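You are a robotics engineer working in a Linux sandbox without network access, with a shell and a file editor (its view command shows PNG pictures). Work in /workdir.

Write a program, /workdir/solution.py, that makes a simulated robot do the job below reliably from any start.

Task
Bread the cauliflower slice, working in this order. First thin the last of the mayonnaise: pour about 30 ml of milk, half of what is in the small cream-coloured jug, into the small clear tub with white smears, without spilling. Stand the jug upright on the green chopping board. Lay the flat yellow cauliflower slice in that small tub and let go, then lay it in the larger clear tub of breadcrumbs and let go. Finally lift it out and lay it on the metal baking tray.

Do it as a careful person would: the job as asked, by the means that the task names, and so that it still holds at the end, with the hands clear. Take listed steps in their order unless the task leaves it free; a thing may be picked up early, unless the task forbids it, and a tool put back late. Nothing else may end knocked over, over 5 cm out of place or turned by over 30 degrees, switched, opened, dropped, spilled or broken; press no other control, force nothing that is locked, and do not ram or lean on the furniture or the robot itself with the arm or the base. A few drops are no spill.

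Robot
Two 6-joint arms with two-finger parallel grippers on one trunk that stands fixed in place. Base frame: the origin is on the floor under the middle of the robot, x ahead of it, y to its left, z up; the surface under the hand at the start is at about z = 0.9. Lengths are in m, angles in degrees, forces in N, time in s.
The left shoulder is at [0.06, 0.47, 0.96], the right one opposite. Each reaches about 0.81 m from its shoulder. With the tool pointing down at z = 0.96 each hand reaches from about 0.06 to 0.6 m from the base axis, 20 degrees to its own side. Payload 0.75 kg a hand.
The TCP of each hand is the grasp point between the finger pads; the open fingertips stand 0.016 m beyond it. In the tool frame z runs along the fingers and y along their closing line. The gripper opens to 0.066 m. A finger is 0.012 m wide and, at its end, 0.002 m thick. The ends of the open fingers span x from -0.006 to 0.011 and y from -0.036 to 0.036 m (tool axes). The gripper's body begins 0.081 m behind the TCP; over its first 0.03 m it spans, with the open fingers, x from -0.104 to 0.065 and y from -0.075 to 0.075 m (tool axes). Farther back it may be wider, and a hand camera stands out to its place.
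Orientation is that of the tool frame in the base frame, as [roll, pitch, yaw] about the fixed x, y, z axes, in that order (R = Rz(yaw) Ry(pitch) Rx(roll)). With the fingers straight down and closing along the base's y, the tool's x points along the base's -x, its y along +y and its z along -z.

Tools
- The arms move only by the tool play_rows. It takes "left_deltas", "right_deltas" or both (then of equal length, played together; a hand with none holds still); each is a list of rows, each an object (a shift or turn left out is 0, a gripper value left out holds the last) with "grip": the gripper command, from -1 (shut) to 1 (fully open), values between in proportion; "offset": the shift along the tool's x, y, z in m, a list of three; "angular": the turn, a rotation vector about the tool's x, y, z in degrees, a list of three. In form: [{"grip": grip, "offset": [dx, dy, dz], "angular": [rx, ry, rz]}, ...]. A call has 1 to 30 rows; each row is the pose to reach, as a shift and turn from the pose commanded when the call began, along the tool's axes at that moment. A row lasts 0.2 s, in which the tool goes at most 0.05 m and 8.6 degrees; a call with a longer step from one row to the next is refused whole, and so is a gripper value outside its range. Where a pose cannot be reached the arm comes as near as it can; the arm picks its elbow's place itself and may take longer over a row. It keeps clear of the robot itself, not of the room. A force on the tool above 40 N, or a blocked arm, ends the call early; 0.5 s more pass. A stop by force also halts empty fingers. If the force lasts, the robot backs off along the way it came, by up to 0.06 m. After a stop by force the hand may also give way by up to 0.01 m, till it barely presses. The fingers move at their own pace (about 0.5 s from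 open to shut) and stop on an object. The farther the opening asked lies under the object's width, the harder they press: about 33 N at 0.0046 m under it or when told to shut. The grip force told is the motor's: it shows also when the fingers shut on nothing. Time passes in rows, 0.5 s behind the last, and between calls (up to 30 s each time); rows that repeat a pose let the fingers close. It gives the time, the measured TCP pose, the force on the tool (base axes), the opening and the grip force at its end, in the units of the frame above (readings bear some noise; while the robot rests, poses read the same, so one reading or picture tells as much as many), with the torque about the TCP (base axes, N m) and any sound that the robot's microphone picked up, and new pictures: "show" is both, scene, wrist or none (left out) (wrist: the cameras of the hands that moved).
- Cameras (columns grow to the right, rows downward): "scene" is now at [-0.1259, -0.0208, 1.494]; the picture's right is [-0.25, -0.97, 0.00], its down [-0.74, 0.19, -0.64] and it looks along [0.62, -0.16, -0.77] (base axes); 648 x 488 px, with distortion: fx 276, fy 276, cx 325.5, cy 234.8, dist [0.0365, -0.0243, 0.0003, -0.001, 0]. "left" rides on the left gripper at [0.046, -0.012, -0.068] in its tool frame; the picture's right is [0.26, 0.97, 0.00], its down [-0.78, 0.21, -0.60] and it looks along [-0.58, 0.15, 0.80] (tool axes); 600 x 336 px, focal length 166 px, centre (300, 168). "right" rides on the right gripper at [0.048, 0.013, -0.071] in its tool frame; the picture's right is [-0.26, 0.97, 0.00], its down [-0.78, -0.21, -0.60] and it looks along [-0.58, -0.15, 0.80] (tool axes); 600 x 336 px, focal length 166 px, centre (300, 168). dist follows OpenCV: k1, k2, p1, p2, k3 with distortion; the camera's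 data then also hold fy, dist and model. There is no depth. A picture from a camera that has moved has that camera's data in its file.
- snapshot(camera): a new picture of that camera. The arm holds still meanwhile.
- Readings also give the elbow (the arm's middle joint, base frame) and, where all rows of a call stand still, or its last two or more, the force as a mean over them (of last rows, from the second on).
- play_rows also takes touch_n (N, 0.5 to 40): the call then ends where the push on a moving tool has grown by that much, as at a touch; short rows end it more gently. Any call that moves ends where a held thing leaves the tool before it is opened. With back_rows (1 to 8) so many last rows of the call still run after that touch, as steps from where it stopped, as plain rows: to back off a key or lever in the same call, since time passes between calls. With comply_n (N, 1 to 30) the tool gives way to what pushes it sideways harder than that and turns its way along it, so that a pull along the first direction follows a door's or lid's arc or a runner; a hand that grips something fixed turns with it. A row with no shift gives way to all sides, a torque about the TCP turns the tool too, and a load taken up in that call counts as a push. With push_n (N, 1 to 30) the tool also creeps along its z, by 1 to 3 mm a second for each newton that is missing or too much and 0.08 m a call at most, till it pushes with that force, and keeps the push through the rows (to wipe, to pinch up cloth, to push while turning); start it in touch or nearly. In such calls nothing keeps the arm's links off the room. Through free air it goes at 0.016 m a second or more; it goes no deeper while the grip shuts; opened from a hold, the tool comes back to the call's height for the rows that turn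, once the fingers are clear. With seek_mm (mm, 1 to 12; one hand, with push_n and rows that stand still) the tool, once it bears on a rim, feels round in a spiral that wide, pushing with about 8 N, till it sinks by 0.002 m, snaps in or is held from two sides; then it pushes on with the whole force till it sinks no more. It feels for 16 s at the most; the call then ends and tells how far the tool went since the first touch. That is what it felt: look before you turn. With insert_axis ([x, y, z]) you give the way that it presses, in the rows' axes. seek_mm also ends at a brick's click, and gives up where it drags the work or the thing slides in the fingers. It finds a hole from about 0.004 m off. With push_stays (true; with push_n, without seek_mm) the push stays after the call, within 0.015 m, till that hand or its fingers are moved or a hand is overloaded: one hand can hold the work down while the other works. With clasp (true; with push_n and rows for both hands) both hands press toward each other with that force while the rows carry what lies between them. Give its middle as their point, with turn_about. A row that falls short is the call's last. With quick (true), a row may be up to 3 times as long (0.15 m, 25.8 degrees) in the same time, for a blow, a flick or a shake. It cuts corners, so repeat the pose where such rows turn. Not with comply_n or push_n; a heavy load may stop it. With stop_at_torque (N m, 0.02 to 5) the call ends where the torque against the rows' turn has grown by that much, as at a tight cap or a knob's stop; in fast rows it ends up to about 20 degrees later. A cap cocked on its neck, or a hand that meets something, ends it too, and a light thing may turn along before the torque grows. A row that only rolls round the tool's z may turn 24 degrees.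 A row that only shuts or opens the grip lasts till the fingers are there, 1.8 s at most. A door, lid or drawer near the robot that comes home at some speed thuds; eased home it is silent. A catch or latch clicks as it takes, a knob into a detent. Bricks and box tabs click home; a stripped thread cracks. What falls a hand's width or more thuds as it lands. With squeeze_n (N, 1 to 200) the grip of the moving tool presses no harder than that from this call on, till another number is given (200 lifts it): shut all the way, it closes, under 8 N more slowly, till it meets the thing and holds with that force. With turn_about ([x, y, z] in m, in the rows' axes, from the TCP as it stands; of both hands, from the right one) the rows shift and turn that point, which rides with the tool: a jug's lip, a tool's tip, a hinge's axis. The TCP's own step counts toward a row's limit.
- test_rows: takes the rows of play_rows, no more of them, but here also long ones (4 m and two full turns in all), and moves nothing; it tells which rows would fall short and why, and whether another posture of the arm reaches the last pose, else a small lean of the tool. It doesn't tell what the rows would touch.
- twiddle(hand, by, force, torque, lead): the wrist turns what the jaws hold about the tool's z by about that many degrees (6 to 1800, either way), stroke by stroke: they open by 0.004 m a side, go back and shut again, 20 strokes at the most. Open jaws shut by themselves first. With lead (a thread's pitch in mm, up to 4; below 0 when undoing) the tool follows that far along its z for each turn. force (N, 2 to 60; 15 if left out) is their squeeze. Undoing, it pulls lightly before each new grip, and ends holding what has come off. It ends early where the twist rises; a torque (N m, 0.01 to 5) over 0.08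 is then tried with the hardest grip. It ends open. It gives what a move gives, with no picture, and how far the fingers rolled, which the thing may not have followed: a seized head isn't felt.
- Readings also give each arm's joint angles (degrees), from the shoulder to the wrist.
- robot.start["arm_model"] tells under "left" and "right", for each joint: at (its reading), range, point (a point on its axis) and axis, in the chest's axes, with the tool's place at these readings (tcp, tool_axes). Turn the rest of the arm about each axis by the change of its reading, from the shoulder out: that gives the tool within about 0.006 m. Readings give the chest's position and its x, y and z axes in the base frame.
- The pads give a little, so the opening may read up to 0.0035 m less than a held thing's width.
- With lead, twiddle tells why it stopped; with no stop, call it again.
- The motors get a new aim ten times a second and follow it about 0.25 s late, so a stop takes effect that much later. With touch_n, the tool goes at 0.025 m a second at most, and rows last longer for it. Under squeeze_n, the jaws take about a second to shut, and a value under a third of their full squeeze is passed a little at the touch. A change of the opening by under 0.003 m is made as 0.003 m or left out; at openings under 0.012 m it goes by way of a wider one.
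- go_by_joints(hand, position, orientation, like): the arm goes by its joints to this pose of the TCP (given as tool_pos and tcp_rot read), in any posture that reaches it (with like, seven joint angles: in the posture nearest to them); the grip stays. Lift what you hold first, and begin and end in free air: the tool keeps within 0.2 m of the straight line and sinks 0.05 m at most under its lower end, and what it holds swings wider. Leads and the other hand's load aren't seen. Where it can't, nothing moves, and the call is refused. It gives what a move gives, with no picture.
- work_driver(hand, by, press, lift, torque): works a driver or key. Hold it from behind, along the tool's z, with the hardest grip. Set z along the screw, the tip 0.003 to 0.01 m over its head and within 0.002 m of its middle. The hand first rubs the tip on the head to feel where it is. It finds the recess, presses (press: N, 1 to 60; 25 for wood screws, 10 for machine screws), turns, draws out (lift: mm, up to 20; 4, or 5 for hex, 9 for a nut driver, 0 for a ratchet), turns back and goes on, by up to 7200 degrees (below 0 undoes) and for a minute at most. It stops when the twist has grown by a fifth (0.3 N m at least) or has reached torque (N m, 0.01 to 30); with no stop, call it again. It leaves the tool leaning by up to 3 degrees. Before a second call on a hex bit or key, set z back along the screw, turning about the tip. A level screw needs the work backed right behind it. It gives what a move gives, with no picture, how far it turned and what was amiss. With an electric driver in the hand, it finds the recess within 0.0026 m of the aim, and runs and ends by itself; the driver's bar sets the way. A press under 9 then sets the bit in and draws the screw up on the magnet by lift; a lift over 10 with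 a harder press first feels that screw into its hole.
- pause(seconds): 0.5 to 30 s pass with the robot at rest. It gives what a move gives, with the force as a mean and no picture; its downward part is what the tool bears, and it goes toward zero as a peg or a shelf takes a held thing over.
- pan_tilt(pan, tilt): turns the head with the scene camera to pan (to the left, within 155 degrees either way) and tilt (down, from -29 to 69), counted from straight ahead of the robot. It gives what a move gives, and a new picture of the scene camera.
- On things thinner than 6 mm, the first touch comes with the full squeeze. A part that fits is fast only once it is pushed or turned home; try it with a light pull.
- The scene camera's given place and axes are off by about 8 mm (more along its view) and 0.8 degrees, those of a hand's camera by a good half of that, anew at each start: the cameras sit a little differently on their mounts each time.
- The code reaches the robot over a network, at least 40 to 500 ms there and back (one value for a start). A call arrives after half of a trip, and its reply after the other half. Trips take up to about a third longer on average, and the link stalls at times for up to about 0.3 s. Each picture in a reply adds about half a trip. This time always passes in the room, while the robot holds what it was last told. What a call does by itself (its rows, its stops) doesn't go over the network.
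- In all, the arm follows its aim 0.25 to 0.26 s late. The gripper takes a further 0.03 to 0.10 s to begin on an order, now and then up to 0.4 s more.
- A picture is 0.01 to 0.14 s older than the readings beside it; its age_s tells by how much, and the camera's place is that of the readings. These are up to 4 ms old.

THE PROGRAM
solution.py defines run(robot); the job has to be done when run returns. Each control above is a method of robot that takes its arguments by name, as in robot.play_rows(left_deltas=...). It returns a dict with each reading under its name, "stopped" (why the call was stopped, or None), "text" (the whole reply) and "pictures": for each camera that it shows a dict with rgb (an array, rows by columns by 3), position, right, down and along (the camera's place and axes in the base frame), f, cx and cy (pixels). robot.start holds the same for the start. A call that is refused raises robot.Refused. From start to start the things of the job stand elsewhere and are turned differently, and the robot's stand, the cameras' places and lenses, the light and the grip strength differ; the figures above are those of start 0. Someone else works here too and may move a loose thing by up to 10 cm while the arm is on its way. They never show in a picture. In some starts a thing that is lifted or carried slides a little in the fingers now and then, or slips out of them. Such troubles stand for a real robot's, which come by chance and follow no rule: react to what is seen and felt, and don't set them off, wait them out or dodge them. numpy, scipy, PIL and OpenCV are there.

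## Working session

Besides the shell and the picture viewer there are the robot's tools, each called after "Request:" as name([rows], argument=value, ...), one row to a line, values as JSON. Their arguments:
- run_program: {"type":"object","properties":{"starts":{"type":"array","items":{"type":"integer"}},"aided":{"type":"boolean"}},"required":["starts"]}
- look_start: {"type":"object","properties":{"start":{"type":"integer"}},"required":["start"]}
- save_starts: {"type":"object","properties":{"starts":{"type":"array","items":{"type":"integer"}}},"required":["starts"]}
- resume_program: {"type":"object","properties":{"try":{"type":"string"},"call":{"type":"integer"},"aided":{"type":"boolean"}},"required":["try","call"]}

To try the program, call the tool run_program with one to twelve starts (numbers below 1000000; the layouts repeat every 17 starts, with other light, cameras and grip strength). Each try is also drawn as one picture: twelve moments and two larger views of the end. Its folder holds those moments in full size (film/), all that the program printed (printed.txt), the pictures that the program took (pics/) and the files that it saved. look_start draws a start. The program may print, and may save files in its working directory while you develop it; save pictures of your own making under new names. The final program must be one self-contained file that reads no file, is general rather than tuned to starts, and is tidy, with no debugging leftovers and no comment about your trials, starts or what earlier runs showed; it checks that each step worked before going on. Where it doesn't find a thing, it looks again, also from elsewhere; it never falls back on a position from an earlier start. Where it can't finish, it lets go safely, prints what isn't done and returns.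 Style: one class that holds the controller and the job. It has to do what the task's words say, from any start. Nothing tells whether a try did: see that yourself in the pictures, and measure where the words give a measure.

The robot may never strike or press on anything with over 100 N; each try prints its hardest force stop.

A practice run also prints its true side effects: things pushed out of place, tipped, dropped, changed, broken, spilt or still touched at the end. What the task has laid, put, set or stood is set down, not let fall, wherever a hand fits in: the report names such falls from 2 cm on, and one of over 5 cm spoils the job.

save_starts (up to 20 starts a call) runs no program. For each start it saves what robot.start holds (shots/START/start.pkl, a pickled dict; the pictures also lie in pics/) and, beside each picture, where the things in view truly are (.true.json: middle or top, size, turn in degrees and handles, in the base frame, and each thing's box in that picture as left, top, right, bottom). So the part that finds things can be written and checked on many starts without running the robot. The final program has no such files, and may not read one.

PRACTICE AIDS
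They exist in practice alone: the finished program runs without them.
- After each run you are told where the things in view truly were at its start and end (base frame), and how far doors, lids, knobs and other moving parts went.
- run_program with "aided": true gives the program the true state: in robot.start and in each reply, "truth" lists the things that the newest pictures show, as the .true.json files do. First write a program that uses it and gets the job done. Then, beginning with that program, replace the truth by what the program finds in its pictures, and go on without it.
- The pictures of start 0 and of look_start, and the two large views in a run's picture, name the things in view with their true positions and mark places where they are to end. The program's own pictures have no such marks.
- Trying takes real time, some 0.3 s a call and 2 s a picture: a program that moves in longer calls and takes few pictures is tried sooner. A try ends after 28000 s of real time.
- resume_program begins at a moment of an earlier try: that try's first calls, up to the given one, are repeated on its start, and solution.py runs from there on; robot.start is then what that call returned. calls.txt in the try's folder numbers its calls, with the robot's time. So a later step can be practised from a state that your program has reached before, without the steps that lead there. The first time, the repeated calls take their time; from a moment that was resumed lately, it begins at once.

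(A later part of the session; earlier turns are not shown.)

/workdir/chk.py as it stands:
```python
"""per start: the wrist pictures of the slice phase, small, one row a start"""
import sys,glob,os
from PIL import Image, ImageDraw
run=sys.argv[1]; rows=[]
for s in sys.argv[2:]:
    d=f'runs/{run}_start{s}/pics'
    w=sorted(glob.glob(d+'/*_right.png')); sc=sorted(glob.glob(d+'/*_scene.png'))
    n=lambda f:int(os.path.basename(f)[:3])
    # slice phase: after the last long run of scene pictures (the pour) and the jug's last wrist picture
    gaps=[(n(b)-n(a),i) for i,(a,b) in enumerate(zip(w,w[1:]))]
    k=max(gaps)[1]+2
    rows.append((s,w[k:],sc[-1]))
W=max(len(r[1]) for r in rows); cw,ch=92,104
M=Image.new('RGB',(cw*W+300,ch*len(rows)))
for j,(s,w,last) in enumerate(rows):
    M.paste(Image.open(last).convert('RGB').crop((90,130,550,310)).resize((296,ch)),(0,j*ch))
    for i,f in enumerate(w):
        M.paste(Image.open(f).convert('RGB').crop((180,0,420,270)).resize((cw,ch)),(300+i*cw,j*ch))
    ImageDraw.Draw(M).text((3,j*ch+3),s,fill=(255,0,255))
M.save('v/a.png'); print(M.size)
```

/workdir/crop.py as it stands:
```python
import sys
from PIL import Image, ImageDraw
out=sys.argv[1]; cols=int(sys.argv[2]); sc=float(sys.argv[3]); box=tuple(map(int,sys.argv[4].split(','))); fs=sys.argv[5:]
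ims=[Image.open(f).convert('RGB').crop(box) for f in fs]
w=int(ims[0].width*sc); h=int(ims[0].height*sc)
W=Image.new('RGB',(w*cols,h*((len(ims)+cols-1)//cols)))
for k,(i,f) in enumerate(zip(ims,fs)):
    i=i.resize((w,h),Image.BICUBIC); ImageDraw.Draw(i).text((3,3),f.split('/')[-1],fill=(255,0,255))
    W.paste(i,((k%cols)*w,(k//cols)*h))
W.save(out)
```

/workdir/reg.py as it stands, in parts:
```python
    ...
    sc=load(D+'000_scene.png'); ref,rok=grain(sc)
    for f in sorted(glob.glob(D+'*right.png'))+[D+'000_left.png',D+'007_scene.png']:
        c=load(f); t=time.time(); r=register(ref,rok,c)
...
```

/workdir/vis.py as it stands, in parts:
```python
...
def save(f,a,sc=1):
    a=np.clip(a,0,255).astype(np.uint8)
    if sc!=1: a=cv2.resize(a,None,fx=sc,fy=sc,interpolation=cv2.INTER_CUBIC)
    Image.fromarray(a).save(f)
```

View /workdir/v/a.png

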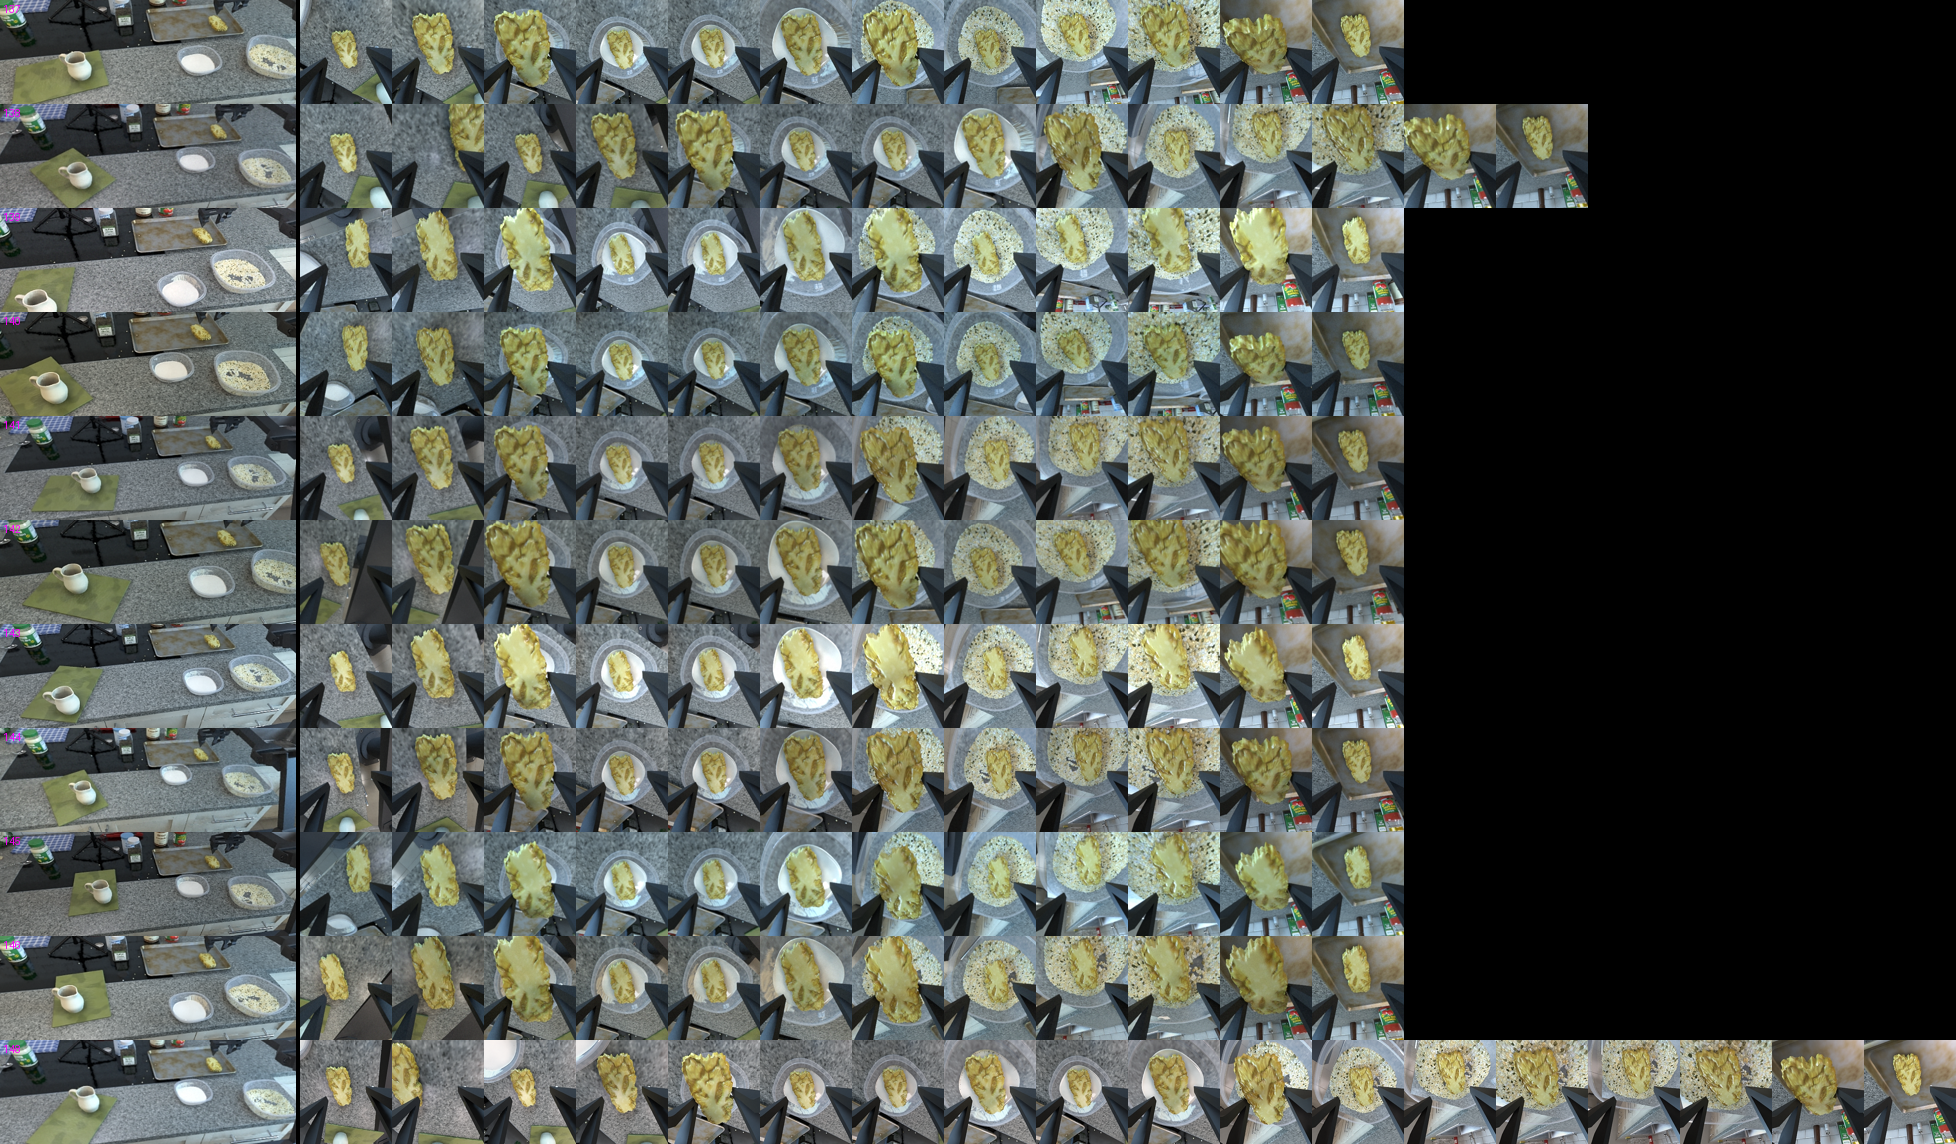

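```bash
cd /workdir && cmp solution.py final_b.py && echo final in place
```

```text
final in place
```

Request:
run_program(starts=[149,150,151,152,153,154,155,156,157,158,159,160], aided=false)

```text
start 149: the program ran to its end; ended at 319 s after 203 calls; force stops 0; side effects: none; picture: runs/061_start149/film.png
truly, at the start (base frame, m): milk jug middle [0.518, -0.04, 0.95], turned 0.0 degrees; mayonnaise tub middle [0.405, -0.182, 0.92], turned -4.0 degrees; chopping board top [0.358, 0.309, 0.907], turned -176.0 degrees; narrow cauliflower slice middle [0.39, -0.009, 0.908], turned -106.0 degrees; mayo tub top [0.405, -0.182, 0.904], turned -4.0 degrees; crumb tub top [0.342, -0.428, 0.904], turned 54.0 degrees; tray top [0.67, -0.25, 0.904], turned -90.0 degrees; crumb tub middle [0.342, -0.428, 0.926], turned 54.0 degrees; chopping board middle [0.358, 0.309, 0.903], turned -176.0 degrees; top right drawer unit drawer middle [0.459, -0.4, 0.781], slid to 0.0 (shut 0.0, open 0.475); baking tray middle [0.67, -0.25, 0.909], turned -90.0 degrees
truly, at the end (base frame, m): milk jug middle [0.27, 0.252, 0.957], turned 66.0 degrees; mayonnaise tub middle [0.403, -0.186, 0.92], turned -4.0 degrees; chopping board top [0.358, 0.309, 0.907], turned -176.0 degrees; narrow cauliflower slice middle [0.63, -0.355, 0.912], turned -174.0 degrees; mayo tub top [0.403, -0.186, 0.904], turned -4.0 degrees; crumb tub top [0.343, -0.43, 0.904], turned 54.0 degrees; tray top [0.67, -0.25, 0.904], turned -90.0 degrees; crumb tub middle [0.343, -0.43, 0.926], turned 54.0 degrees; chopping board middle [0.358, 0.309, 0.903], turned -176.0 degrees
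truly, parts that move: top right drawer unit drawer slides from 0 (shut) to 475 (open) mm: 0 at the start, 0 to 0 on the way, 0 at the end; second right drawer unit drawer slides from 0 (shut) to 475 (open) mm: 0 at the start, 0 to 0 on the way, 0 at the end; right base cupboard door turns from 0 (shut) to 108 (open) degrees: 0 at the start, 0 to 0 on the way, 0 at the end

start 150: the program ran to its end; ended at 336 s after 195 calls; force stops 0; side effects: spilled 16 ml or g; something was spilt; picture: runs/061_start150/film.png
truly, at the start (base frame, m): milk jug middle [0.518, -0.04, 0.95], turned 0.0 degrees; mayonnaise tub middle [0.42, -0.17, 0.92], turned -90.0 degrees; chopping board top [0.464, 0.231, 0.907], turned 8.0 degrees; narrow cauliflower slice middle [0.311, -0.012, 0.908], turned -153.0 degrees; mayo tub top [0.42, -0.17, 0.904], turned -90.0 degrees; crumb tub top [0.35, -0.386, 0.904], turned -74.0 degrees; tray top [0.67, -0.25, 0.904], turned -90.0 degrees; crumb tub middle [0.35, -0.386, 0.926], turned -74.0 degrees; chopping board middle [0.464, 0.231, 0.903], turned 8.0 degrees; top right drawer unit drawer middle [0.459, -0.4, 0.781], slid to 0.0 (shut 0.0, open 0.475)
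truly, at the end (base frame, m): milk jug middle [0.407, 0.196, 0.957], turned 67.0 degrees; mayonnaise tub middle [0.431, -0.199, 0.92], turned -89.0 degrees; chopping board top [0.464, 0.231, 0.907], turned 8.0 degrees; narrow cauliflower slice middle [0.627, -0.357, 0.912], turned -171.0 degrees; mayo tub top [0.431, -0.199, 0.904], turned -89.0 degrees; crumb tub top [0.351, -0.385, 0.904], turned -74.0 degrees; tray top [0.67, -0.25, 0.904], turned -90.0 degrees; crumb tub middle [0.351, -0.385, 0.926], turned -74.0 degrees
truly, parts that move: top right drawer unit drawer slides from 0 (shut) to 475 (open) mm: 0 at the start, 0 to 0 on the way, 0 at the end; kitchen scale tare button slides from 0 (shut) to 2 (open) mm: -0 at the start, -0 to -0 on the way, -0 at the end; second right drawer unit drawer slides from 0 (shut) to 475 (open) mm: 0 at the start, 0 to 0 on the way, 0 at the end; right base cupboard door turns from 0 (shut) to 108 (open) degrees: 0 at the start, 0 to 0 on the way, 0 at the end

start 151: the program ran to its end; ended at 314 s after 181 calls; force stops 0; side effects: none; picture: runs/061_start151/film.png
truly, at the start (base frame, m): milk jug middle [0.518, -0.04, 0.95], turned 0.0 degrees; mayonnaise tub middle [0.421, -0.179, 0.92], turned 171.0 degrees; chopping board top [0.373, 0.325, 0.907], turned -164.0 degrees; narrow cauliflower slice middle [0.283, 0.017, 0.908], turned 148.0 degrees; mayo tub top [0.421, -0.179, 0.904], turned 171.0 degrees; crumb tub top [0.373, -0.466, 0.904], turned 91.0 degrees; tray top [0.67, -0.25, 0.904], turned -90.0 degrees; chopping board middle [0.373, 0.325, 0.903], turned -164.0 degrees; crumb tub middle [0.373, -0.466, 0.926], turned 91.0 degrees; top right drawer unit drawer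 middle [0.459, -0.4, 0.781], slid to 0.0 (shut 0.0, open 0.475)
truly, at the end (base frame, m): milk jug middle [0.305, 0.256, 0.957], turned 64.0 degrees; mayonnaise tub middle [0.419, -0.181, 0.92], turned 172.0 degrees; chopping board top [0.373, 0.325, 0.907], turned -164.0 degrees; narrow cauliflower slice middle [0.624, -0.355, 0.912], turned 8.0 degrees; mayo tub top [0.419, -0.181, 0.904], turned 172.0 degrees; crumb tub top [0.373, -0.466, 0.904], turned 91.0 degrees; tray top [0.67, -0.25, 0.904], turned -90.0 degrees; crumb tub middle [0.373, -0.466, 0.926], turned 91.0 degrees; chopping board middle [0.373, 0.325, 0.903], turned -164.0 degrees
truly, parts that move: top right drawer unit drawer slides from 0 (shut) to 475 (open) mm: 0 at the start, 0 to 0 on the way, 0 at the end; second right drawer unit drawer slides from 0 (shut) to 475 (open) mm: 0 at the start, 0 to 0 on the way, 0 at the end; right base cupboard door turns from 0 (shut) to 108 (open) degrees: 0 at the start, 0 to 0 on the way, 0 at the end

start 152: the program ran to its end; ended at 300 s after 195 calls; force stops 0; side effects: none; picture: runs/061_start152/film.png
truly, at the start (base frame, m): milk jug middle [0.518, -0.09, 0.95], turned 0.0 degrees; mayonnaise tub middle [0.376, -0.236, 0.92], turned -10.0 degrees; chopping board top [0.403, 0.25, 0.907], turned 99.0 degrees; narrow cauliflower slice middle [0.388, -0.055, 0.908], turned -74.0 degrees; mayo tub top [0.376, -0.236, 0.904], turned -10.0 degrees; crumb tub top [0.354, -0.568, 0.904], turned -91.0 degrees; tray top [0.67, -0.3, 0.904], turned -90.0 degrees; crumb tub middle [0.354, -0.568, 0.926], turned -91.0 degrees; chopping board middle [0.403, 0.25, 0.903], turned 99.0 degrees; top right drawer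 unit drawer middle [0.459, -0.45, 0.781], slid to 0.0 (shut 0.0, open 0.475); baking tray middle [0.67, -0.3, 0.909], turned -90.0 degrees
truly, at the end (base frame, m): milk jug middle [0.4, 0.192, 0.957], turned 56.0 degrees; mayonnaise tub middle [0.374, -0.239, 0.92], turned -9.0 degrees; chopping board top [0.403, 0.25, 0.907], turned 99.0 degrees; narrow cauliflower slice middle [0.606, -0.404, 0.912], turned -176.0 degrees; mayo tub top [0.374, -0.239, 0.904], turned -9.0 degrees; crumb tub top [0.354, -0.568, 0.904], turned -91.0 degrees; tray top [0.67, -0.3, 0.904], turned -90.0 degrees; crumb tub middle [0.354, -0.568, 0.926], turned -91.0 degrees; top right drawer unit drawer middle [0.459, -0.45, 0.781], slid to 0.0 (shut 0.0, open 0.475)
truly, parts that move: top right drawer unit drawer slides from 0 (shut) to 475 (open) mm: 0 at the start, 0 to 0 on the way, 0 at the end; second right drawer unit drawer slides from 0 (shut) to 475 (open) mm: 0 at the start, 0 to 0 on the way, 0 at the end; right base cupboard door turns from 0 (shut) to 108 (open) degrees: 0 at the start, 0 to 0 on the way, 0 at the end

start 153: the program ran to its end; ended at 287 s after 191 calls; force stops 0; side effects: none; picture: runs/061_start153/film.png
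truly, at the start (base frame, m): milk jug middle [0.518, -0.04, 0.95], turned 0.0 degrees; mayonnaise tub middle [0.42, -0.17, 0.92], turned -90.0 degrees; chopping board top [0.388, 0.211, 0.907], turned 16.0 degrees; narrow cauliflower slice middle [0.3, -0.01, 0.908], turned 67.0 degrees; mayo tub top [0.42, -0.17, 0.904], turned -90.0 degrees; crumb tub top [0.336, -0.48, 0.904], turned -87.0 degrees; tray top [0.67, -0.25, 0.904], turned -90.0 degrees; crumb tub middle [0.336, -0.48, 0.926], turned -87.0 degrees; chopping board middle [0.388, 0.211, 0.903], turned 16.0 degrees; top right drawer unit drawer middle [0.459, -0.4, 0.781], slid to 0.0 (shut 0.0, open 0.475)
truly, at the end (base frame, m): milk jug middle [0.321, 0.228, 0.957], turned 61.0 degrees; mayonnaise tub middle [0.417, -0.172, 0.92], turned -91.0 degrees; chopping board top [0.388, 0.211, 0.907], turned 16.0 degrees; narrow cauliflower slice middle [0.618, -0.357, 0.912], turned 10.0 degrees; mayo tub top [0.417, -0.172, 0.904], turned -91.0 degrees; crumb tub top [0.337, -0.479, 0.904], turned -87.0 degrees; tray top [0.67, -0.25, 0.904], turned -90.0 degrees; crumb tub middle [0.337, -0.479, 0.926], turned -87.0 degrees
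truly, parts that move: top right drawer unit drawer slides from 0 (shut) to 475 (open) mm: 0 at the start, 0 to 0 on the way, 0 at the end; second right drawer unit drawer slides from 0 (shut) to 475 (open) mm: 0 at the start, 0 to 0 on the way, 0 at the end; right base cupboard door turns from 0 (shut) to 108 (open) degrees: 0 at the start, 0 to 0 on the way, 0 at the end

start 154: the program ran to its end; ended at 302 s after 192 calls; force stops 0; side effects: none; picture: runs/061_start154/film.png
truly, at the start (base frame, m): milk jug middle [0.518, -0.09, 0.95], turned 0.0 degrees; mayonnaise tub middle [0.388, -0.246, 0.92], turned -84.0 degrees; chopping board top [0.404, 0.243, 0.907], turned -79.0 degrees; narrow cauliflower slice middle [0.386, -0.063, 0.908], turned -120.0 degrees; mayo tub top [0.388, -0.246, 0.904], turned -84.0 degrees; crumb tub top [0.362, -0.522, 0.904], turned -123.0 degrees; tray top [0.67, -0.3, 0.904], turned -90.0 degrees; crumb tub middle [0.362, -0.522, 0.926], turned -123.0 degrees; chopping board middle [0.404, 0.243, 0.903], turned -79.0 degrees; top right drawer unit drawer middle [0.459, -0.45, 0.781], slid to 0.0 (shut 0.0, open 0.475)
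truly, at the end (base frame, m): milk jug middle [0.402, 0.182, 0.957], turned 55.0 degrees; mayonnaise tub middle [0.388, -0.247, 0.92], turned -84.0 degrees; chopping board top [0.404, 0.243, 0.907], turned -79.0 degrees; narrow cauliflower slice middle [0.612, -0.399, 0.912], turned -177.0 degrees; mayo tub top [0.388, -0.247, 0.904], turned -84.0 degrees; crumb tub top [0.364, -0.524, 0.904], turned -123.0 degrees; tray top [0.67, -0.3, 0.904], turned -90.0 degrees; crumb tub middle [0.364, -0.524, 0.926], turned -123.0 degrees; top right drawer unit drawer middle [0.459, -0.45, 0.781], slid to 0.0 (shut 0.0, open 0.475)
truly, parts that move: top right drawer unit drawer slides from 0 (shut) to 475 (open) mm: 0 at the start, 0 to 0 on the way, 0 at the end; second right drawer unit drawer slides from 0 (shut) to 475 (open) mm: 0 at the start, 0 to 0 on the way, 0 at the end; right base cupboard door turns from 0 (shut) to 108 (open) degrees: 0 at the start, 0 to 0 on the way, 0 at the end

start 155: the program ran to its end; ended at 320 s after 196 calls; force stops 0; side effects: none; picture: runs/061_start155/film.png
truly, at the start (base frame, m): milk jug middle [0.518, -0.14, 0.95], turned 0.0 degrees; mayonnaise tub middle [0.42, -0.27, 0.92], turned -90.0 degrees; chopping board top [0.42, 0.222, 0.907], turned -140.0 degrees; narrow cauliflower slice middle [0.354, -0.041, 0.908], turned -116.0 degrees; mayo tub top [0.42, -0.27, 0.904], turned -90.0 degrees; crumb tub top [0.323, -0.532, 0.904], turned 1.0 degrees; tray top [0.67, -0.35, 0.904], turned -90.0 degrees; crumb tub middle [0.323, -0.532, 0.926], turned 1.0 degrees; chopping board middle [0.42, 0.222, 0.903], turned -140.0 degrees; top right drawer unit drawer middle [0.459, -0.5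, 0.781], slid to 0.0 (shut 0.0, open 0.475); baking tray middle [0.67, -0.35, 0.909], turned -90.0 degrees; kitchen scale tare button middle [0.534, 0.755, 0.919], slid to -0.0 (shut 0.0, open 0.002)
truly, at the end (base frame, m): milk jug middle [0.366, 0.193, 0.957], turned 67.0 degrees; mayonnaise tub middle [0.419, -0.272, 0.92], turned -89.0 degrees; chopping board top [0.42, 0.222, 0.907], turned -140.0 degrees; narrow cauliflower slice middle [0.62, -0.46, 0.912], turned -179.0 degrees; mayo tub top [0.419, -0.272, 0.904], turned -89.0 degrees; crumb tub top [0.324, -0.533, 0.904], turned 2.0 degrees; tray top [0.67, -0.35, 0.904], turned -90.0 degrees; crumb tub middle [0.324, -0.533, 0.926], turned 2.0 degrees; kitchen scale tare button middle [0.534, 0.755, 0.919], slid to -0.0 (shut 0.0, open 0.002); top right drawer unit drawer middle [0.459, -0.5, 0.781], slid to 0.0 (shut 0.0, open 0.475)
truly, parts that move: top right drawer unit drawer slides from 0 (shut) to 475 (open) mm: 0 at the start, 0 to 0 on the way, 0 at the end; kitchen scale tare button slides from 0 (shut) to 2 (open) mm: -0 at the start, -0 to -0 on the way, -0 at the end; second right drawer unit drawer slides from 0 (shut) to 475 (open) mm: 0 at the start, 0 to 0 on the way, 0 at the end; right base cupboard door turns from 0 (shut) to 108 (open) degrees: 0 at the start, 0 to 0 on the way, 0 at the end

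start 156: the program ran to its end; ended at 250 s after 178 calls; force stops 0; side effects: none; picture: runs/061_start156/film.png
truly, at the start (base frame, m): milk jug middle [0.518, -0.04, 0.95], turned 0.0 degrees; mayonnaise tub middle [0.301, -0.177, 0.92], turned 111.0 degrees; chopping board top [0.348, 0.293, 0.907], turned 178.0 degrees; narrow cauliflower slice middle [0.278, 0.003, 0.908], turned -2.0 degrees; mayo tub top [0.301, -0.177, 0.904], turned 111.0 degrees; crumb tub top [0.354, -0.407, 0.904], turned -88.0 degrees; tray top [0.67, -0.25, 0.904], turned -90.0 degrees; crumb tub middle [0.354, -0.407, 0.926], turned -88.0 degrees; chopping board middle [0.348, 0.293, 0.903], turned 178.0 degrees; top right drawer unit drawer middle [0.459, -0.4, 0.781], slid to 0.0 (shut 0.0, open 0.475); baking tray middle [0.67, -0.25, 0.909], turned -90.0 degrees
truly, at the end (base frame, m): milk jug middle [0.258, 0.253, 0.957], turned 66.0 degrees; mayonnaise tub middle [0.299, -0.177, 0.92], turned 111.0 degrees; chopping board top [0.348, 0.293, 0.907], turned 178.0 degrees; narrow cauliflower slice middle [0.626, -0.359, 0.912], turned 10.0 degrees; mayo tub top [0.299, -0.177, 0.904], turned 111.0 degrees; crumb tub top [0.35, -0.402, 0.904], turned -87.0 degrees; tray top [0.67, -0.25, 0.904], turned -90.0 degrees; crumb tub middle [0.35, -0.402, 0.926], turned -87.0 degrees; chopping board middle [0.348, 0.293, 0.903], turned 178.0 degrees; kitchen scale tare button middle [0.534, 0.855, 0.919], slid to -0.0 (shut 0.0, open 0.002)
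truly, parts that move: top right drawer unit drawer slides from 0 (shut) to 475 (open) mm: 0 at the start, 0 to 0 on the way, 0 at the end; kitchen scale tare button slides from 0 (shut) to 2 (open) mm: -0 at the start, -0 to -0 on the way, -0 at the end; second right drawer unit drawer slides from 0 (shut) to 475 (open) mm: 0 at the start, 0 to 0 on the way, 0 at the end; right base cupboard door turns from 0 (shut) to 108 (open) degrees: 0 at the start, 0 to 0 on the way, 0 at the end

start 157: the program ran to its end; ended at 272 s after 197 calls; force stops 0; side effects: none; picture: runs/061_start157/film.png
truly, at the start (base frame, m): milk jug middle [0.518, -0.04, 0.95], turned 0.0 degrees; mayonnaise tub middle [0.42, -0.17, 0.92], turned -90.0 degrees; chopping board top [0.401, 0.266, 0.907], turned 33.0 degrees; narrow cauliflower slice middle [0.356, 0.004, 0.908], turned 146.0 degrees; mayo tub top [0.42, -0.17, 0.904], turned -90.0 degrees; crumb tub top [0.343, -0.407, 0.904], turned 80.0 degrees; tray top [0.67, -0.25, 0.904], turned -90.0 degrees; crumb tub middle [0.343, -0.407, 0.926], turned 80.0 degrees; chopping board middle [0.401, 0.266, 0.903], turned 33.0 degrees; top right drawer unit drawer middle [0.459, -0.4, 0.781], slid to 0.0 (shut 0.0, open 0.475)
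truly, at the end (base frame, m): milk jug middle [0.374, 0.211, 0.957], turned 58.0 degrees; mayonnaise tub middle [0.418, -0.17, 0.92], turned -90.0 degrees; chopping board top [0.401, 0.266, 0.907], turned 33.0 degrees; narrow cauliflower slice middle [0.623, -0.355, 0.912], turned 9.0 degrees; mayo tub top [0.418, -0.17, 0.904], turned -90.0 degrees; crumb tub top [0.341, -0.404, 0.904], turned 80.0 degrees; tray top [0.67, -0.25, 0.904], turned -90.0 degrees; crumb tub middle [0.341, -0.404, 0.926], turned 80.0 degrees; chopping board middle [0.401, 0.266, 0.903], turned 33.0 degrees
truly, parts that move: top right drawer unit drawer slides from 0 (shut) to 475 (open) mm: 0 at the start, 0 to 0 on the way, 0 at the end; kitchen scale tare button slides from 0 (shut) to 2 (open) mm: -0 at the start, -0 to -0 on the way, -0 at the end; second right drawer unit drawer slides from 0 (shut) to 475 (open) mm: 0 at the start, 0 to 0 on the way, 0 at the end; right base cupboard door turns from 0 (shut) to 108 (open) degrees: 0 at the start, 0 to 0 on the way, 0 at the end

start 158: the program ran to its end; ended at 333 s after 177 calls; force stops 0; side effects: none; picture: runs/061_start158/film.png
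truly, at the start (base frame, m): milk jug middle [0.568, -0.14, 0.95], turned 0.0 degrees; mayonnaise tub middle [0.419, -0.281, 0.92], turned 177.0 degrees; chopping board top [0.403, 0.205, 0.907], turned 82.0 degrees; narrow cauliflower slice middle [0.338, -0.113, 0.908], turned -108.0 degrees; mayo tub top [0.419, -0.281, 0.904], turned 177.0 degrees; crumb tub top [0.383, -0.527, 0.904], turned -1.0 degrees; tray top [0.72, -0.35, 0.904], turned -90.0 degrees; crumb tub middle [0.383, -0.527, 0.926], turned -1.0 degrees; chopping board middle [0.403, 0.205, 0.903], turned 82.0 degrees
truly, at the end (base frame, m): milk jug middle [0.417, 0.168, 0.957], turned 64.0 degrees; mayonnaise tub middle [0.419, -0.281, 0.92], turned 178.0 degrees; chopping board top [0.403, 0.205, 0.907], turned 82.0 degrees; narrow cauliflower slice middle [0.678, -0.46, 0.912], turned 175.0 degrees; mayo tub top [0.419, -0.281, 0.904], turned 178.0 degrees; crumb tub top [0.383, -0.529, 0.904], turned -1.0 degrees; tray top [0.72, -0.35, 0.904], turned -90.0 degrees; crumb tub middle [0.383, -0.529, 0.926], turned -1.0 degrees; kitchen scale tare button middle [0.584, 0.755, 0.919], slid to -0.0 (shut 0.0, open 0.002)
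truly, parts that move: kitchen scale tare button slides from 0 (shut) to 2 (open) mm: -0 at the start, -0 to -0 on the way, -0 at the end; top right drawer unit drawer slides from 0 (shut) to 475 (open) mm: 0 at the start, 0 to 0 on the way, 0 at the end; second right drawer unit drawer slides from 0 (shut) to 475 (open) mm: 0 at the start, 0 to 0 on the way, 0 at the end; right base cupboard door turns from 0 (shut) to 108 (open) degrees: 0 at the start, 0 to 0 on the way, 0 at the end; third right drawer unit drawer slides from 0 (shut) to 475 (open) mm: 0 at the start, 0 to 0 on the way, 0 at the end

start 159: the program ran to its end; ended at 302 s after 191 calls; force stops 0; side effects: none; picture: runs/061_start159/film.png
truly, at the start (base frame, m): milk jug middle [0.518, -0.19, 0.95], turned 0.0 degrees; mayonnaise tub middle [0.353, -0.295, 0.92], turned 177.0 degrees; chopping board top [0.397, 0.147, 0.907], turned 65.0 degrees; narrow cauliflower slice middle [0.271, -0.118, 0.908], turned -70.0 degrees; mayo tub top [0.353, -0.295, 0.904], turned 177.0 degrees; crumb tub top [0.36, -0.551, 0.904], turned -121.0 degrees; tray top [0.67, -0.4, 0.904], turned -90.0 degrees; crumb tub middle [0.36, -0.551, 0.926], turned -121.0 degrees; chopping board middle [0.397, 0.147, 0.903], turned 65.0 degrees
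truly, at the end (base frame, m): milk jug middle [0.421, 0.163, 0.957], turned 63.0 degrees; mayonnaise tub middle [0.353, -0.296, 0.92], turned 177.0 degrees; chopping board top [0.397, 0.147, 0.907], turned 65.0 degrees; narrow cauliflower slice middle [0.628, -0.463, 0.912], turned -180.0 degrees; mayo tub top [0.353, -0.296, 0.904], turned 177.0 degrees; crumb tub top [0.362, -0.555, 0.904], turned -121.0 degrees; tray top [0.67, -0.4, 0.904], turned -90.0 degrees; crumb tub middle [0.362, -0.555, 0.926], turned -121.0 degrees; kitchen scale tare button middle [0.534, 0.705, 0.919], slid to -0.0 (shut 0.0, open 0.002); top right drawer unit drawer middle [0.459, -0.55, 0.781], slid to 0.0 (shut 0.0, open 0.475); top left drawer unit drawer middle [0.457, 0.7, 0.78], slid to 0.0 (shut 0.0, open 0.475)
truly, parts that move: top left drawer unit drawer slides from 0 (shut) to 475 (open) mm: 0 at the start, 0 to 0 on the way, 0 at the end; top right drawer unit drawer slides from 0 (shut) to 475 (open) mm: 0 at the start, 0 to 0 on the way, 0 at the end; kitchen scale tare button slides from 0 (shut) to 2 (open) mm: -0 at the start, -0 to -0 on the way, -0 at the end; second right drawer unit drawer slides from 0 (shut) to 475 (open) mm: 0 at the start, 0 to 0 on the way, 0 at the end; right base cupboard door turns from 0 (shut) to 108 (open) degrees: 0 at the start, 0 to 0 on the way, 0 at the end

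start 160: the program ran to its end; ended at 296 s after 202 calls; force stops 0; side effects: none; picture: runs/061_start160/film.png
truly, at the start (base frame, m): milk jug middle [0.568, -0.14, 0.95], turned 0.0 degrees; mayonnaise tub middle [0.376, -0.294, 0.92], turned 179.0 degrees; chopping board top [0.441, 0.23, 0.907], turned 162.0 degrees; narrow cauliflower slice middle [0.36, -0.097, 0.908], turned 66.0 degrees; mayo tub top [0.376, -0.294, 0.904], turned 179.0 degrees; crumb tub top [0.381, -0.521, 0.904], turned 9.0 degrees; tray top [0.72, -0.35, 0.904], turned -90.0 degrees; crumb tub middle [0.381, -0.521, 0.926], turned 9.0 degrees; chopping board middle [0.441, 0.23, 0.903], turned 162.0 degrees
truly, at the end (base frame, m): milk jug middle [0.338, 0.213, 0.957], turned 68.0 degrees; mayonnaise tub middle [0.374, -0.293, 0.92], turned 179.0 degrees; narrow cauliflower slice middle [0.682, -0.458, 0.912], turned -3.0 degrees; mayo tub top [0.374, -0.293, 0.904], turned 179.0 degrees; crumb tub top [0.381, -0.521, 0.904], turned 9.0 degrees; tray top [0.72, -0.35, 0.904], turned -90.0 degrees; crumb tub middle [0.381, -0.521, 0.926], turned 9.0 degrees; kitchen scale tare button middle [0.584, 0.755, 0.919], slid to -0.0 (shut 0.0, open 0.002)
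truly, parts that move: kitchen scale tare button slides from 0 (shut) to 2 (open) mm: -0 at the start, -0 to -0 on the way, -0 at the end; top right drawer unit drawer slides from 0 (shut) to 475 (open) mm: 0 at the start, 0 to 0 on the way, 0 at the end; second right drawer unit drawer slides from 0 (shut) to 475 (open) mm: 0 at the start, 0 to 0 on the way, 0 at the end; right base cupboard door turns from 0 (shut) to 108 (open) degrees: 0 at the start, 0 to 0 on the way, 0 at the end; third right drawer unit drawer slides from 0 (shut) to 475 (open) mm: 0 at the start, 0 to 0 on the way, 0 at the end
```

```bash
cd /workdir; ls runs/061_start150/pics | grep png | sed 's/_scene.png/s/;s/_right.png/R/;s/_left.png/L/' | tr '\n' ' '; echo; for s in $(seq 149 160); do echo -n "$s: $(ls runs/061_start$s/pics | grep -c right.png)/$(grep -c go_by runs/061_start$s/calls.txt)  "; done; echo; d=runs/061_start150/pics; fs=$(ls $d/*_scene.png | awk 'NR>=5' | awk 'NR<=3 || NR%4==0 || NR>=26' | head -24); python crop.py v/a.png 6 1.5 240,120,440,260 $fs
```

```text
000L 000R 000s 004s 006R 009R 012R 015s 017R 018s 022R 024R 027R 033R 037s 041R 051R 052s 056s 058s 060s 062s 064s 066s 068s 070s 072s 074s 076s 078s 080s 082s 084s 086s 088s 090s 092s 094s 096s 102s 103s 104s 105s 108R 109s 121s 122s 126s 129R 134R 139s 142R 145R 151s 153s 154R 162s 163R 165s 167R 170R 176s 178s 179R 189s 190R 192s 194R 196R 202s 204s 205R 213s 214R 
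149: 24/11  150: 26/12  151: 24/11  152: 26/12  153: 24/11  154: 25/11  155: 24/11  156: 24/11  157: 25/11  158: 24/11  159: 24/11  160: 24/11  
```

View /workdir/v/a.png

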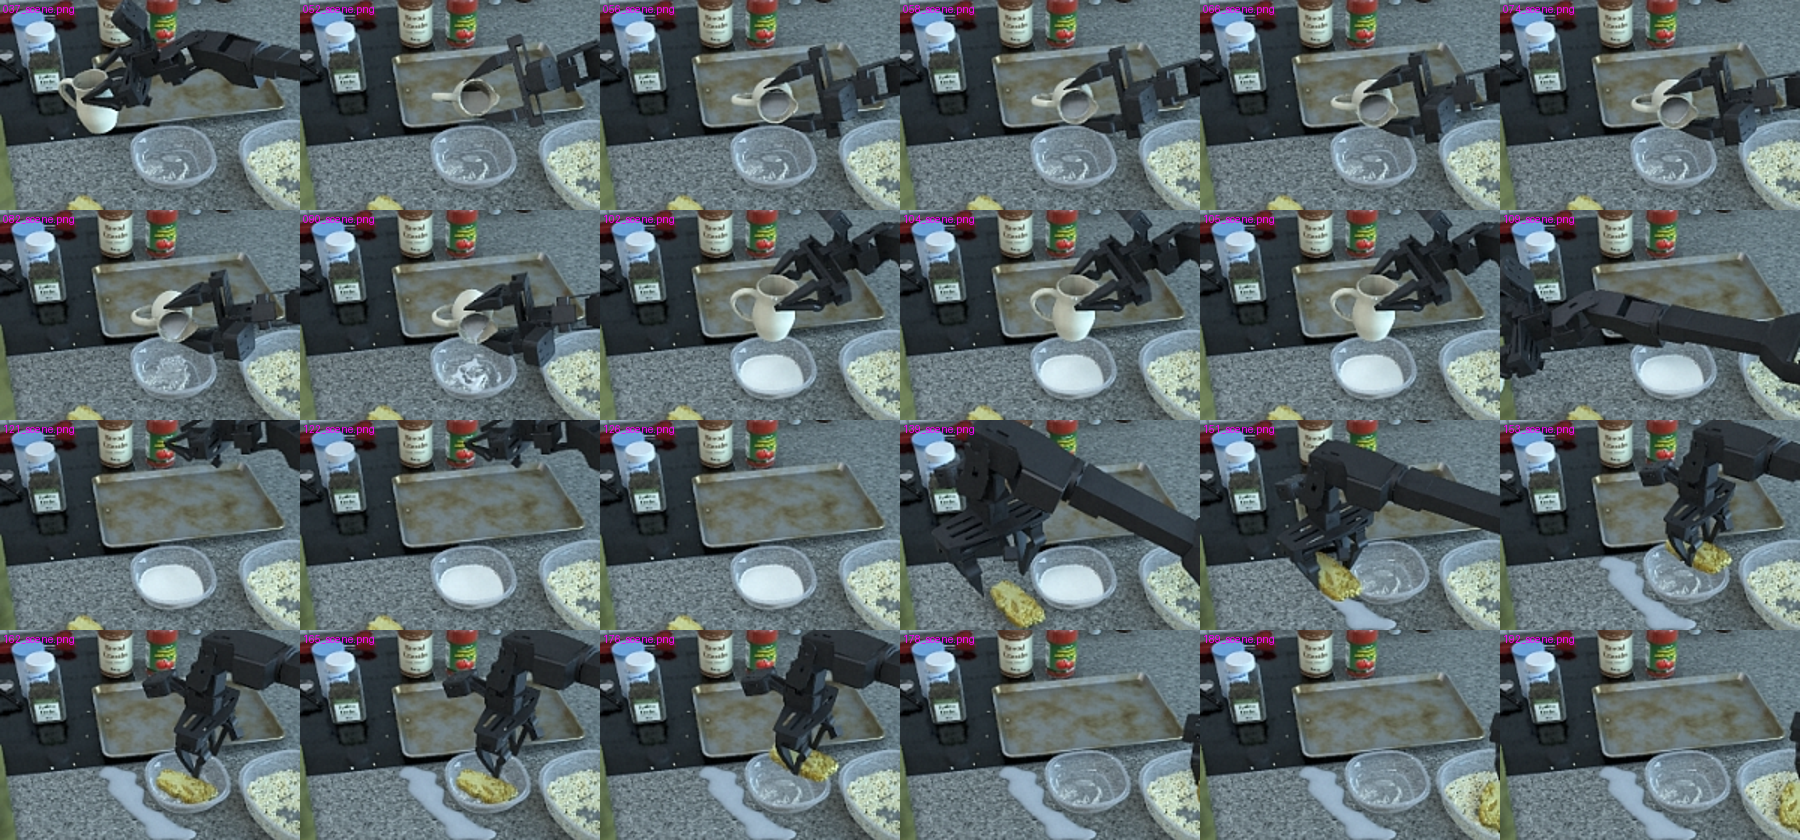

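```bash
cd /workdir && d=runs/061_start150/pics; python crop.py v/a.png 4 0.75 0,0,600,336 $d/129_right.png $d/134_right.png $d/142_right.png $d/145_right.png; python crop.py v/b.png 3 3 200,140,400,300 $d/126_scene.png $d/139_scene.png $d/151_scene.png; python - <<'E'
from PIL import Image
a=Image.open('v/a.png');b=Image.open('v/b.png')
W=Image.new('RGB',(max(a.width,b.width),a.height+b.height));W.paste(a,(0,0));W.paste(b,(0,a.height));W.save('v/c.png')
E
awk '$1>=112 && $1<=140 {printf "%s:%s:%s ", $1,$2,substr($4,1,4)}' runs/061_start150/calls.txt; echo; sed -n 368,392p solution.py
```

```text
112:194.2:go_b 113:195.9:play 114:196.3:snap 115:200.0:play 116:201.1:play 117:202.2:play 118:202.5:snap 119:204.2:play 120:206.7:play 121:208.8:play 122:209.9:play 123:210.3:snap 124:212.4:go_b 125:213.9:play 126:214.3:snap 127:218.1:play 128:219.2:play 129:219.5:snap 130:222.1:play 131:225.2:play 132:227.5:play 133:229.6:play 134:230.0:snap 135:233.3:play 136:233.7:snap 137:234.2:snap 138:237.0:play 139:240.0:play 140:241.1:play 
        best = shifts[score(shifts).argmax()]
        x = x + best * spread
    return x, score(best, profiles, 0) / len(slopes)


def standing(x, z=COUNTER):
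    """Pose of an upright thing from x, y, yaw and, where given, an error of height."""
    return np.array([x[0], x[1], z + sum(x[3:])]), yawed(x[2])


# ---------------------------------------------------------------- finding things

# Outlines from above, as superellipses: half length and width, power, and the height they lie at.
BOARD = Record(size=(0.15, 0.1), power=12, z=COUNTER + 0.007)
TRAY = Record(size=(0.195, 0.135), power=12, z=COUNTER + 0.012)
BELLY = Record(size=(0.042, 0.035), power=2, z=COUNTER + 0.04)
SLICE = Record(size=(0.057, 0.029), power=4, z=COUNTER + 0.012)
SMALL_TUB = Record(size=(0.076, 0.075), power=2.55, z=COUNTER + 0.038)
POOL = Record(size=(0.0575, 0.057), power=2.55, z=COUNTER + 0.005)
CRUMB_TUB = Record(size=(0.1005, 0.1074), power=2.55, z=COUNTER + 0.051)
CRUMBS = Record(size=(0.077, 0.08), power=2.55, z=COUNTER + 0.007)
WORK = np.array([[0.12, -0.85], [0.98, 0.62]])


def beyond(shape, offsets):
```

View /workdir/v/c.png

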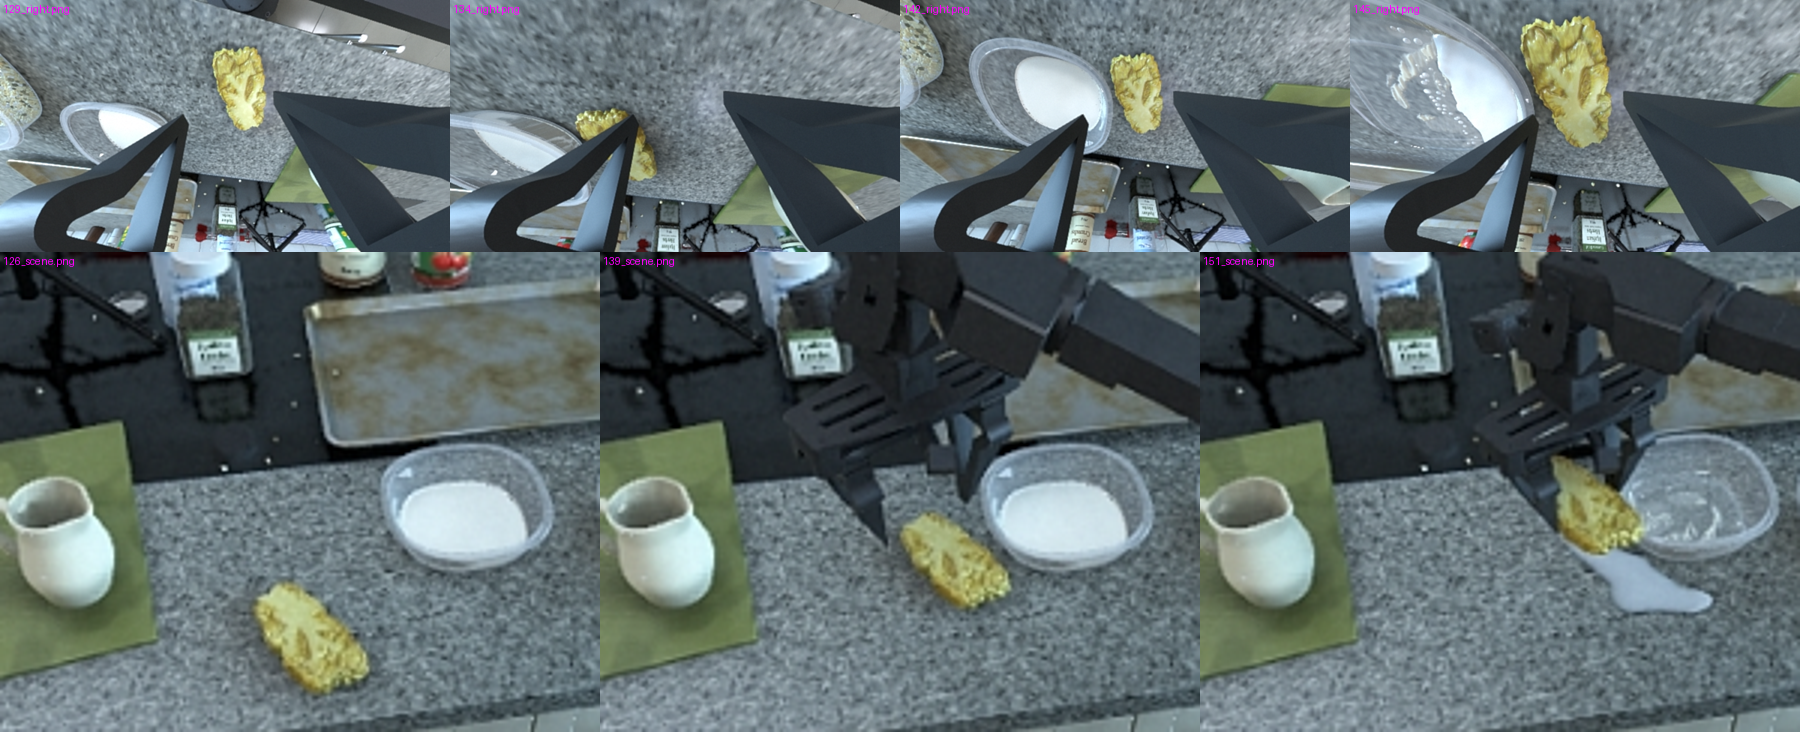

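```bash
cd /workdir
grep -n "^BELLY\|^WORK\|^CRUMBS\|^PINCH\|^LEAST_OPENING\|^GENTLE" p*.py | grep -v '_[abv]' ; grep -n "def come_over_slice" -A36 p3.py
```

```text
p0.py:22:LEAST_OPENING = {"jug": 0.05, "slice": 0.042}   # below it, the thing is not between the fingers
p0.py:23:GENTLE, FIRM = 7.5, 200                         # squeeze for the jug while upright, and while pouring
p0.py:25:PINCH = np.array([0.0025, 0, 0.01])             # where the slice is held
p0b.py:8:BELLY = Record(size=(0.042, 0.035), power=2, z=COUNTER + 0.04)
p0b.py:13:CRUMBS = Record(size=(0.077, 0.08), power=2.55, z=COUNTER + 0.007)
p0b.py:14:WORK = np.array([[0.12, -0.85], [0.98, 0.62]])
59:    def come_over_slice(self, leans):
60-        """Bring the open fingers just over the slice's middle, looking on the way. Gives its place."""
61-        place = self.find("slice")
62-        for _ in range(6):
63-            floor = self.floor_under(place)
64-            way = self.way_to_slice(place, leans)
65-            if way is None:
66-                self.draw_slice_in(place)
67-                place = self.find("slice")
68-                continue
69-            if np.linalg.norm(self.pose()[0] - way.view[0]) > 0.08 or self.trace([way.view]) is None:
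70-                self.rise()
71-                inward = unit((self.shoulder - way.view[0]) * [1, 1, 0])
72-                self.swing(self.solve(way.view[0] + 0.05 * (UP + inward), way.view[1], way.posture))
73-            self.move(way.view)
74-            place, change = self.look_at_slice(place, floor, learn=len(self.views) < 8)
75-            way = self.way_to_slice(place, leans)
76-            if way is None or change > 0.03:
77-                continue
78-            if np.linalg.norm(turn_vector(way.above[1] @ self.pose()[1].T)) > 1:
79-                continue
80-            self.move(way.above, step=0.012, within=0.002)
81-            seen, change = self.look_at_slice(place, floor)
82-            self.note("above", ((seen - place)[:2] @ yawed(place[2])[:2, :2] * 1000).round(1), round(wrap(seen[2] - place[2], 180), 1))
83-            if change < 0.01:
84-                return place
85-            self.move(way.view, step=0.012)
86-            place = seen
87-        raise RuntimeError("the slice doesn't stay in its place")
88-
89-    def take_slice(self, leans):
90-        """Pinch the slice gently across its middle and lift it."""
91-        self.grip(OPEN)
92-        self.bend_wrist_down()
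93-        place = self.come_over_slice(leans)
94-        way = self.way_to_slice(place, leans)
95-        self.move(way.pinch, step=0.005, free=False)
```

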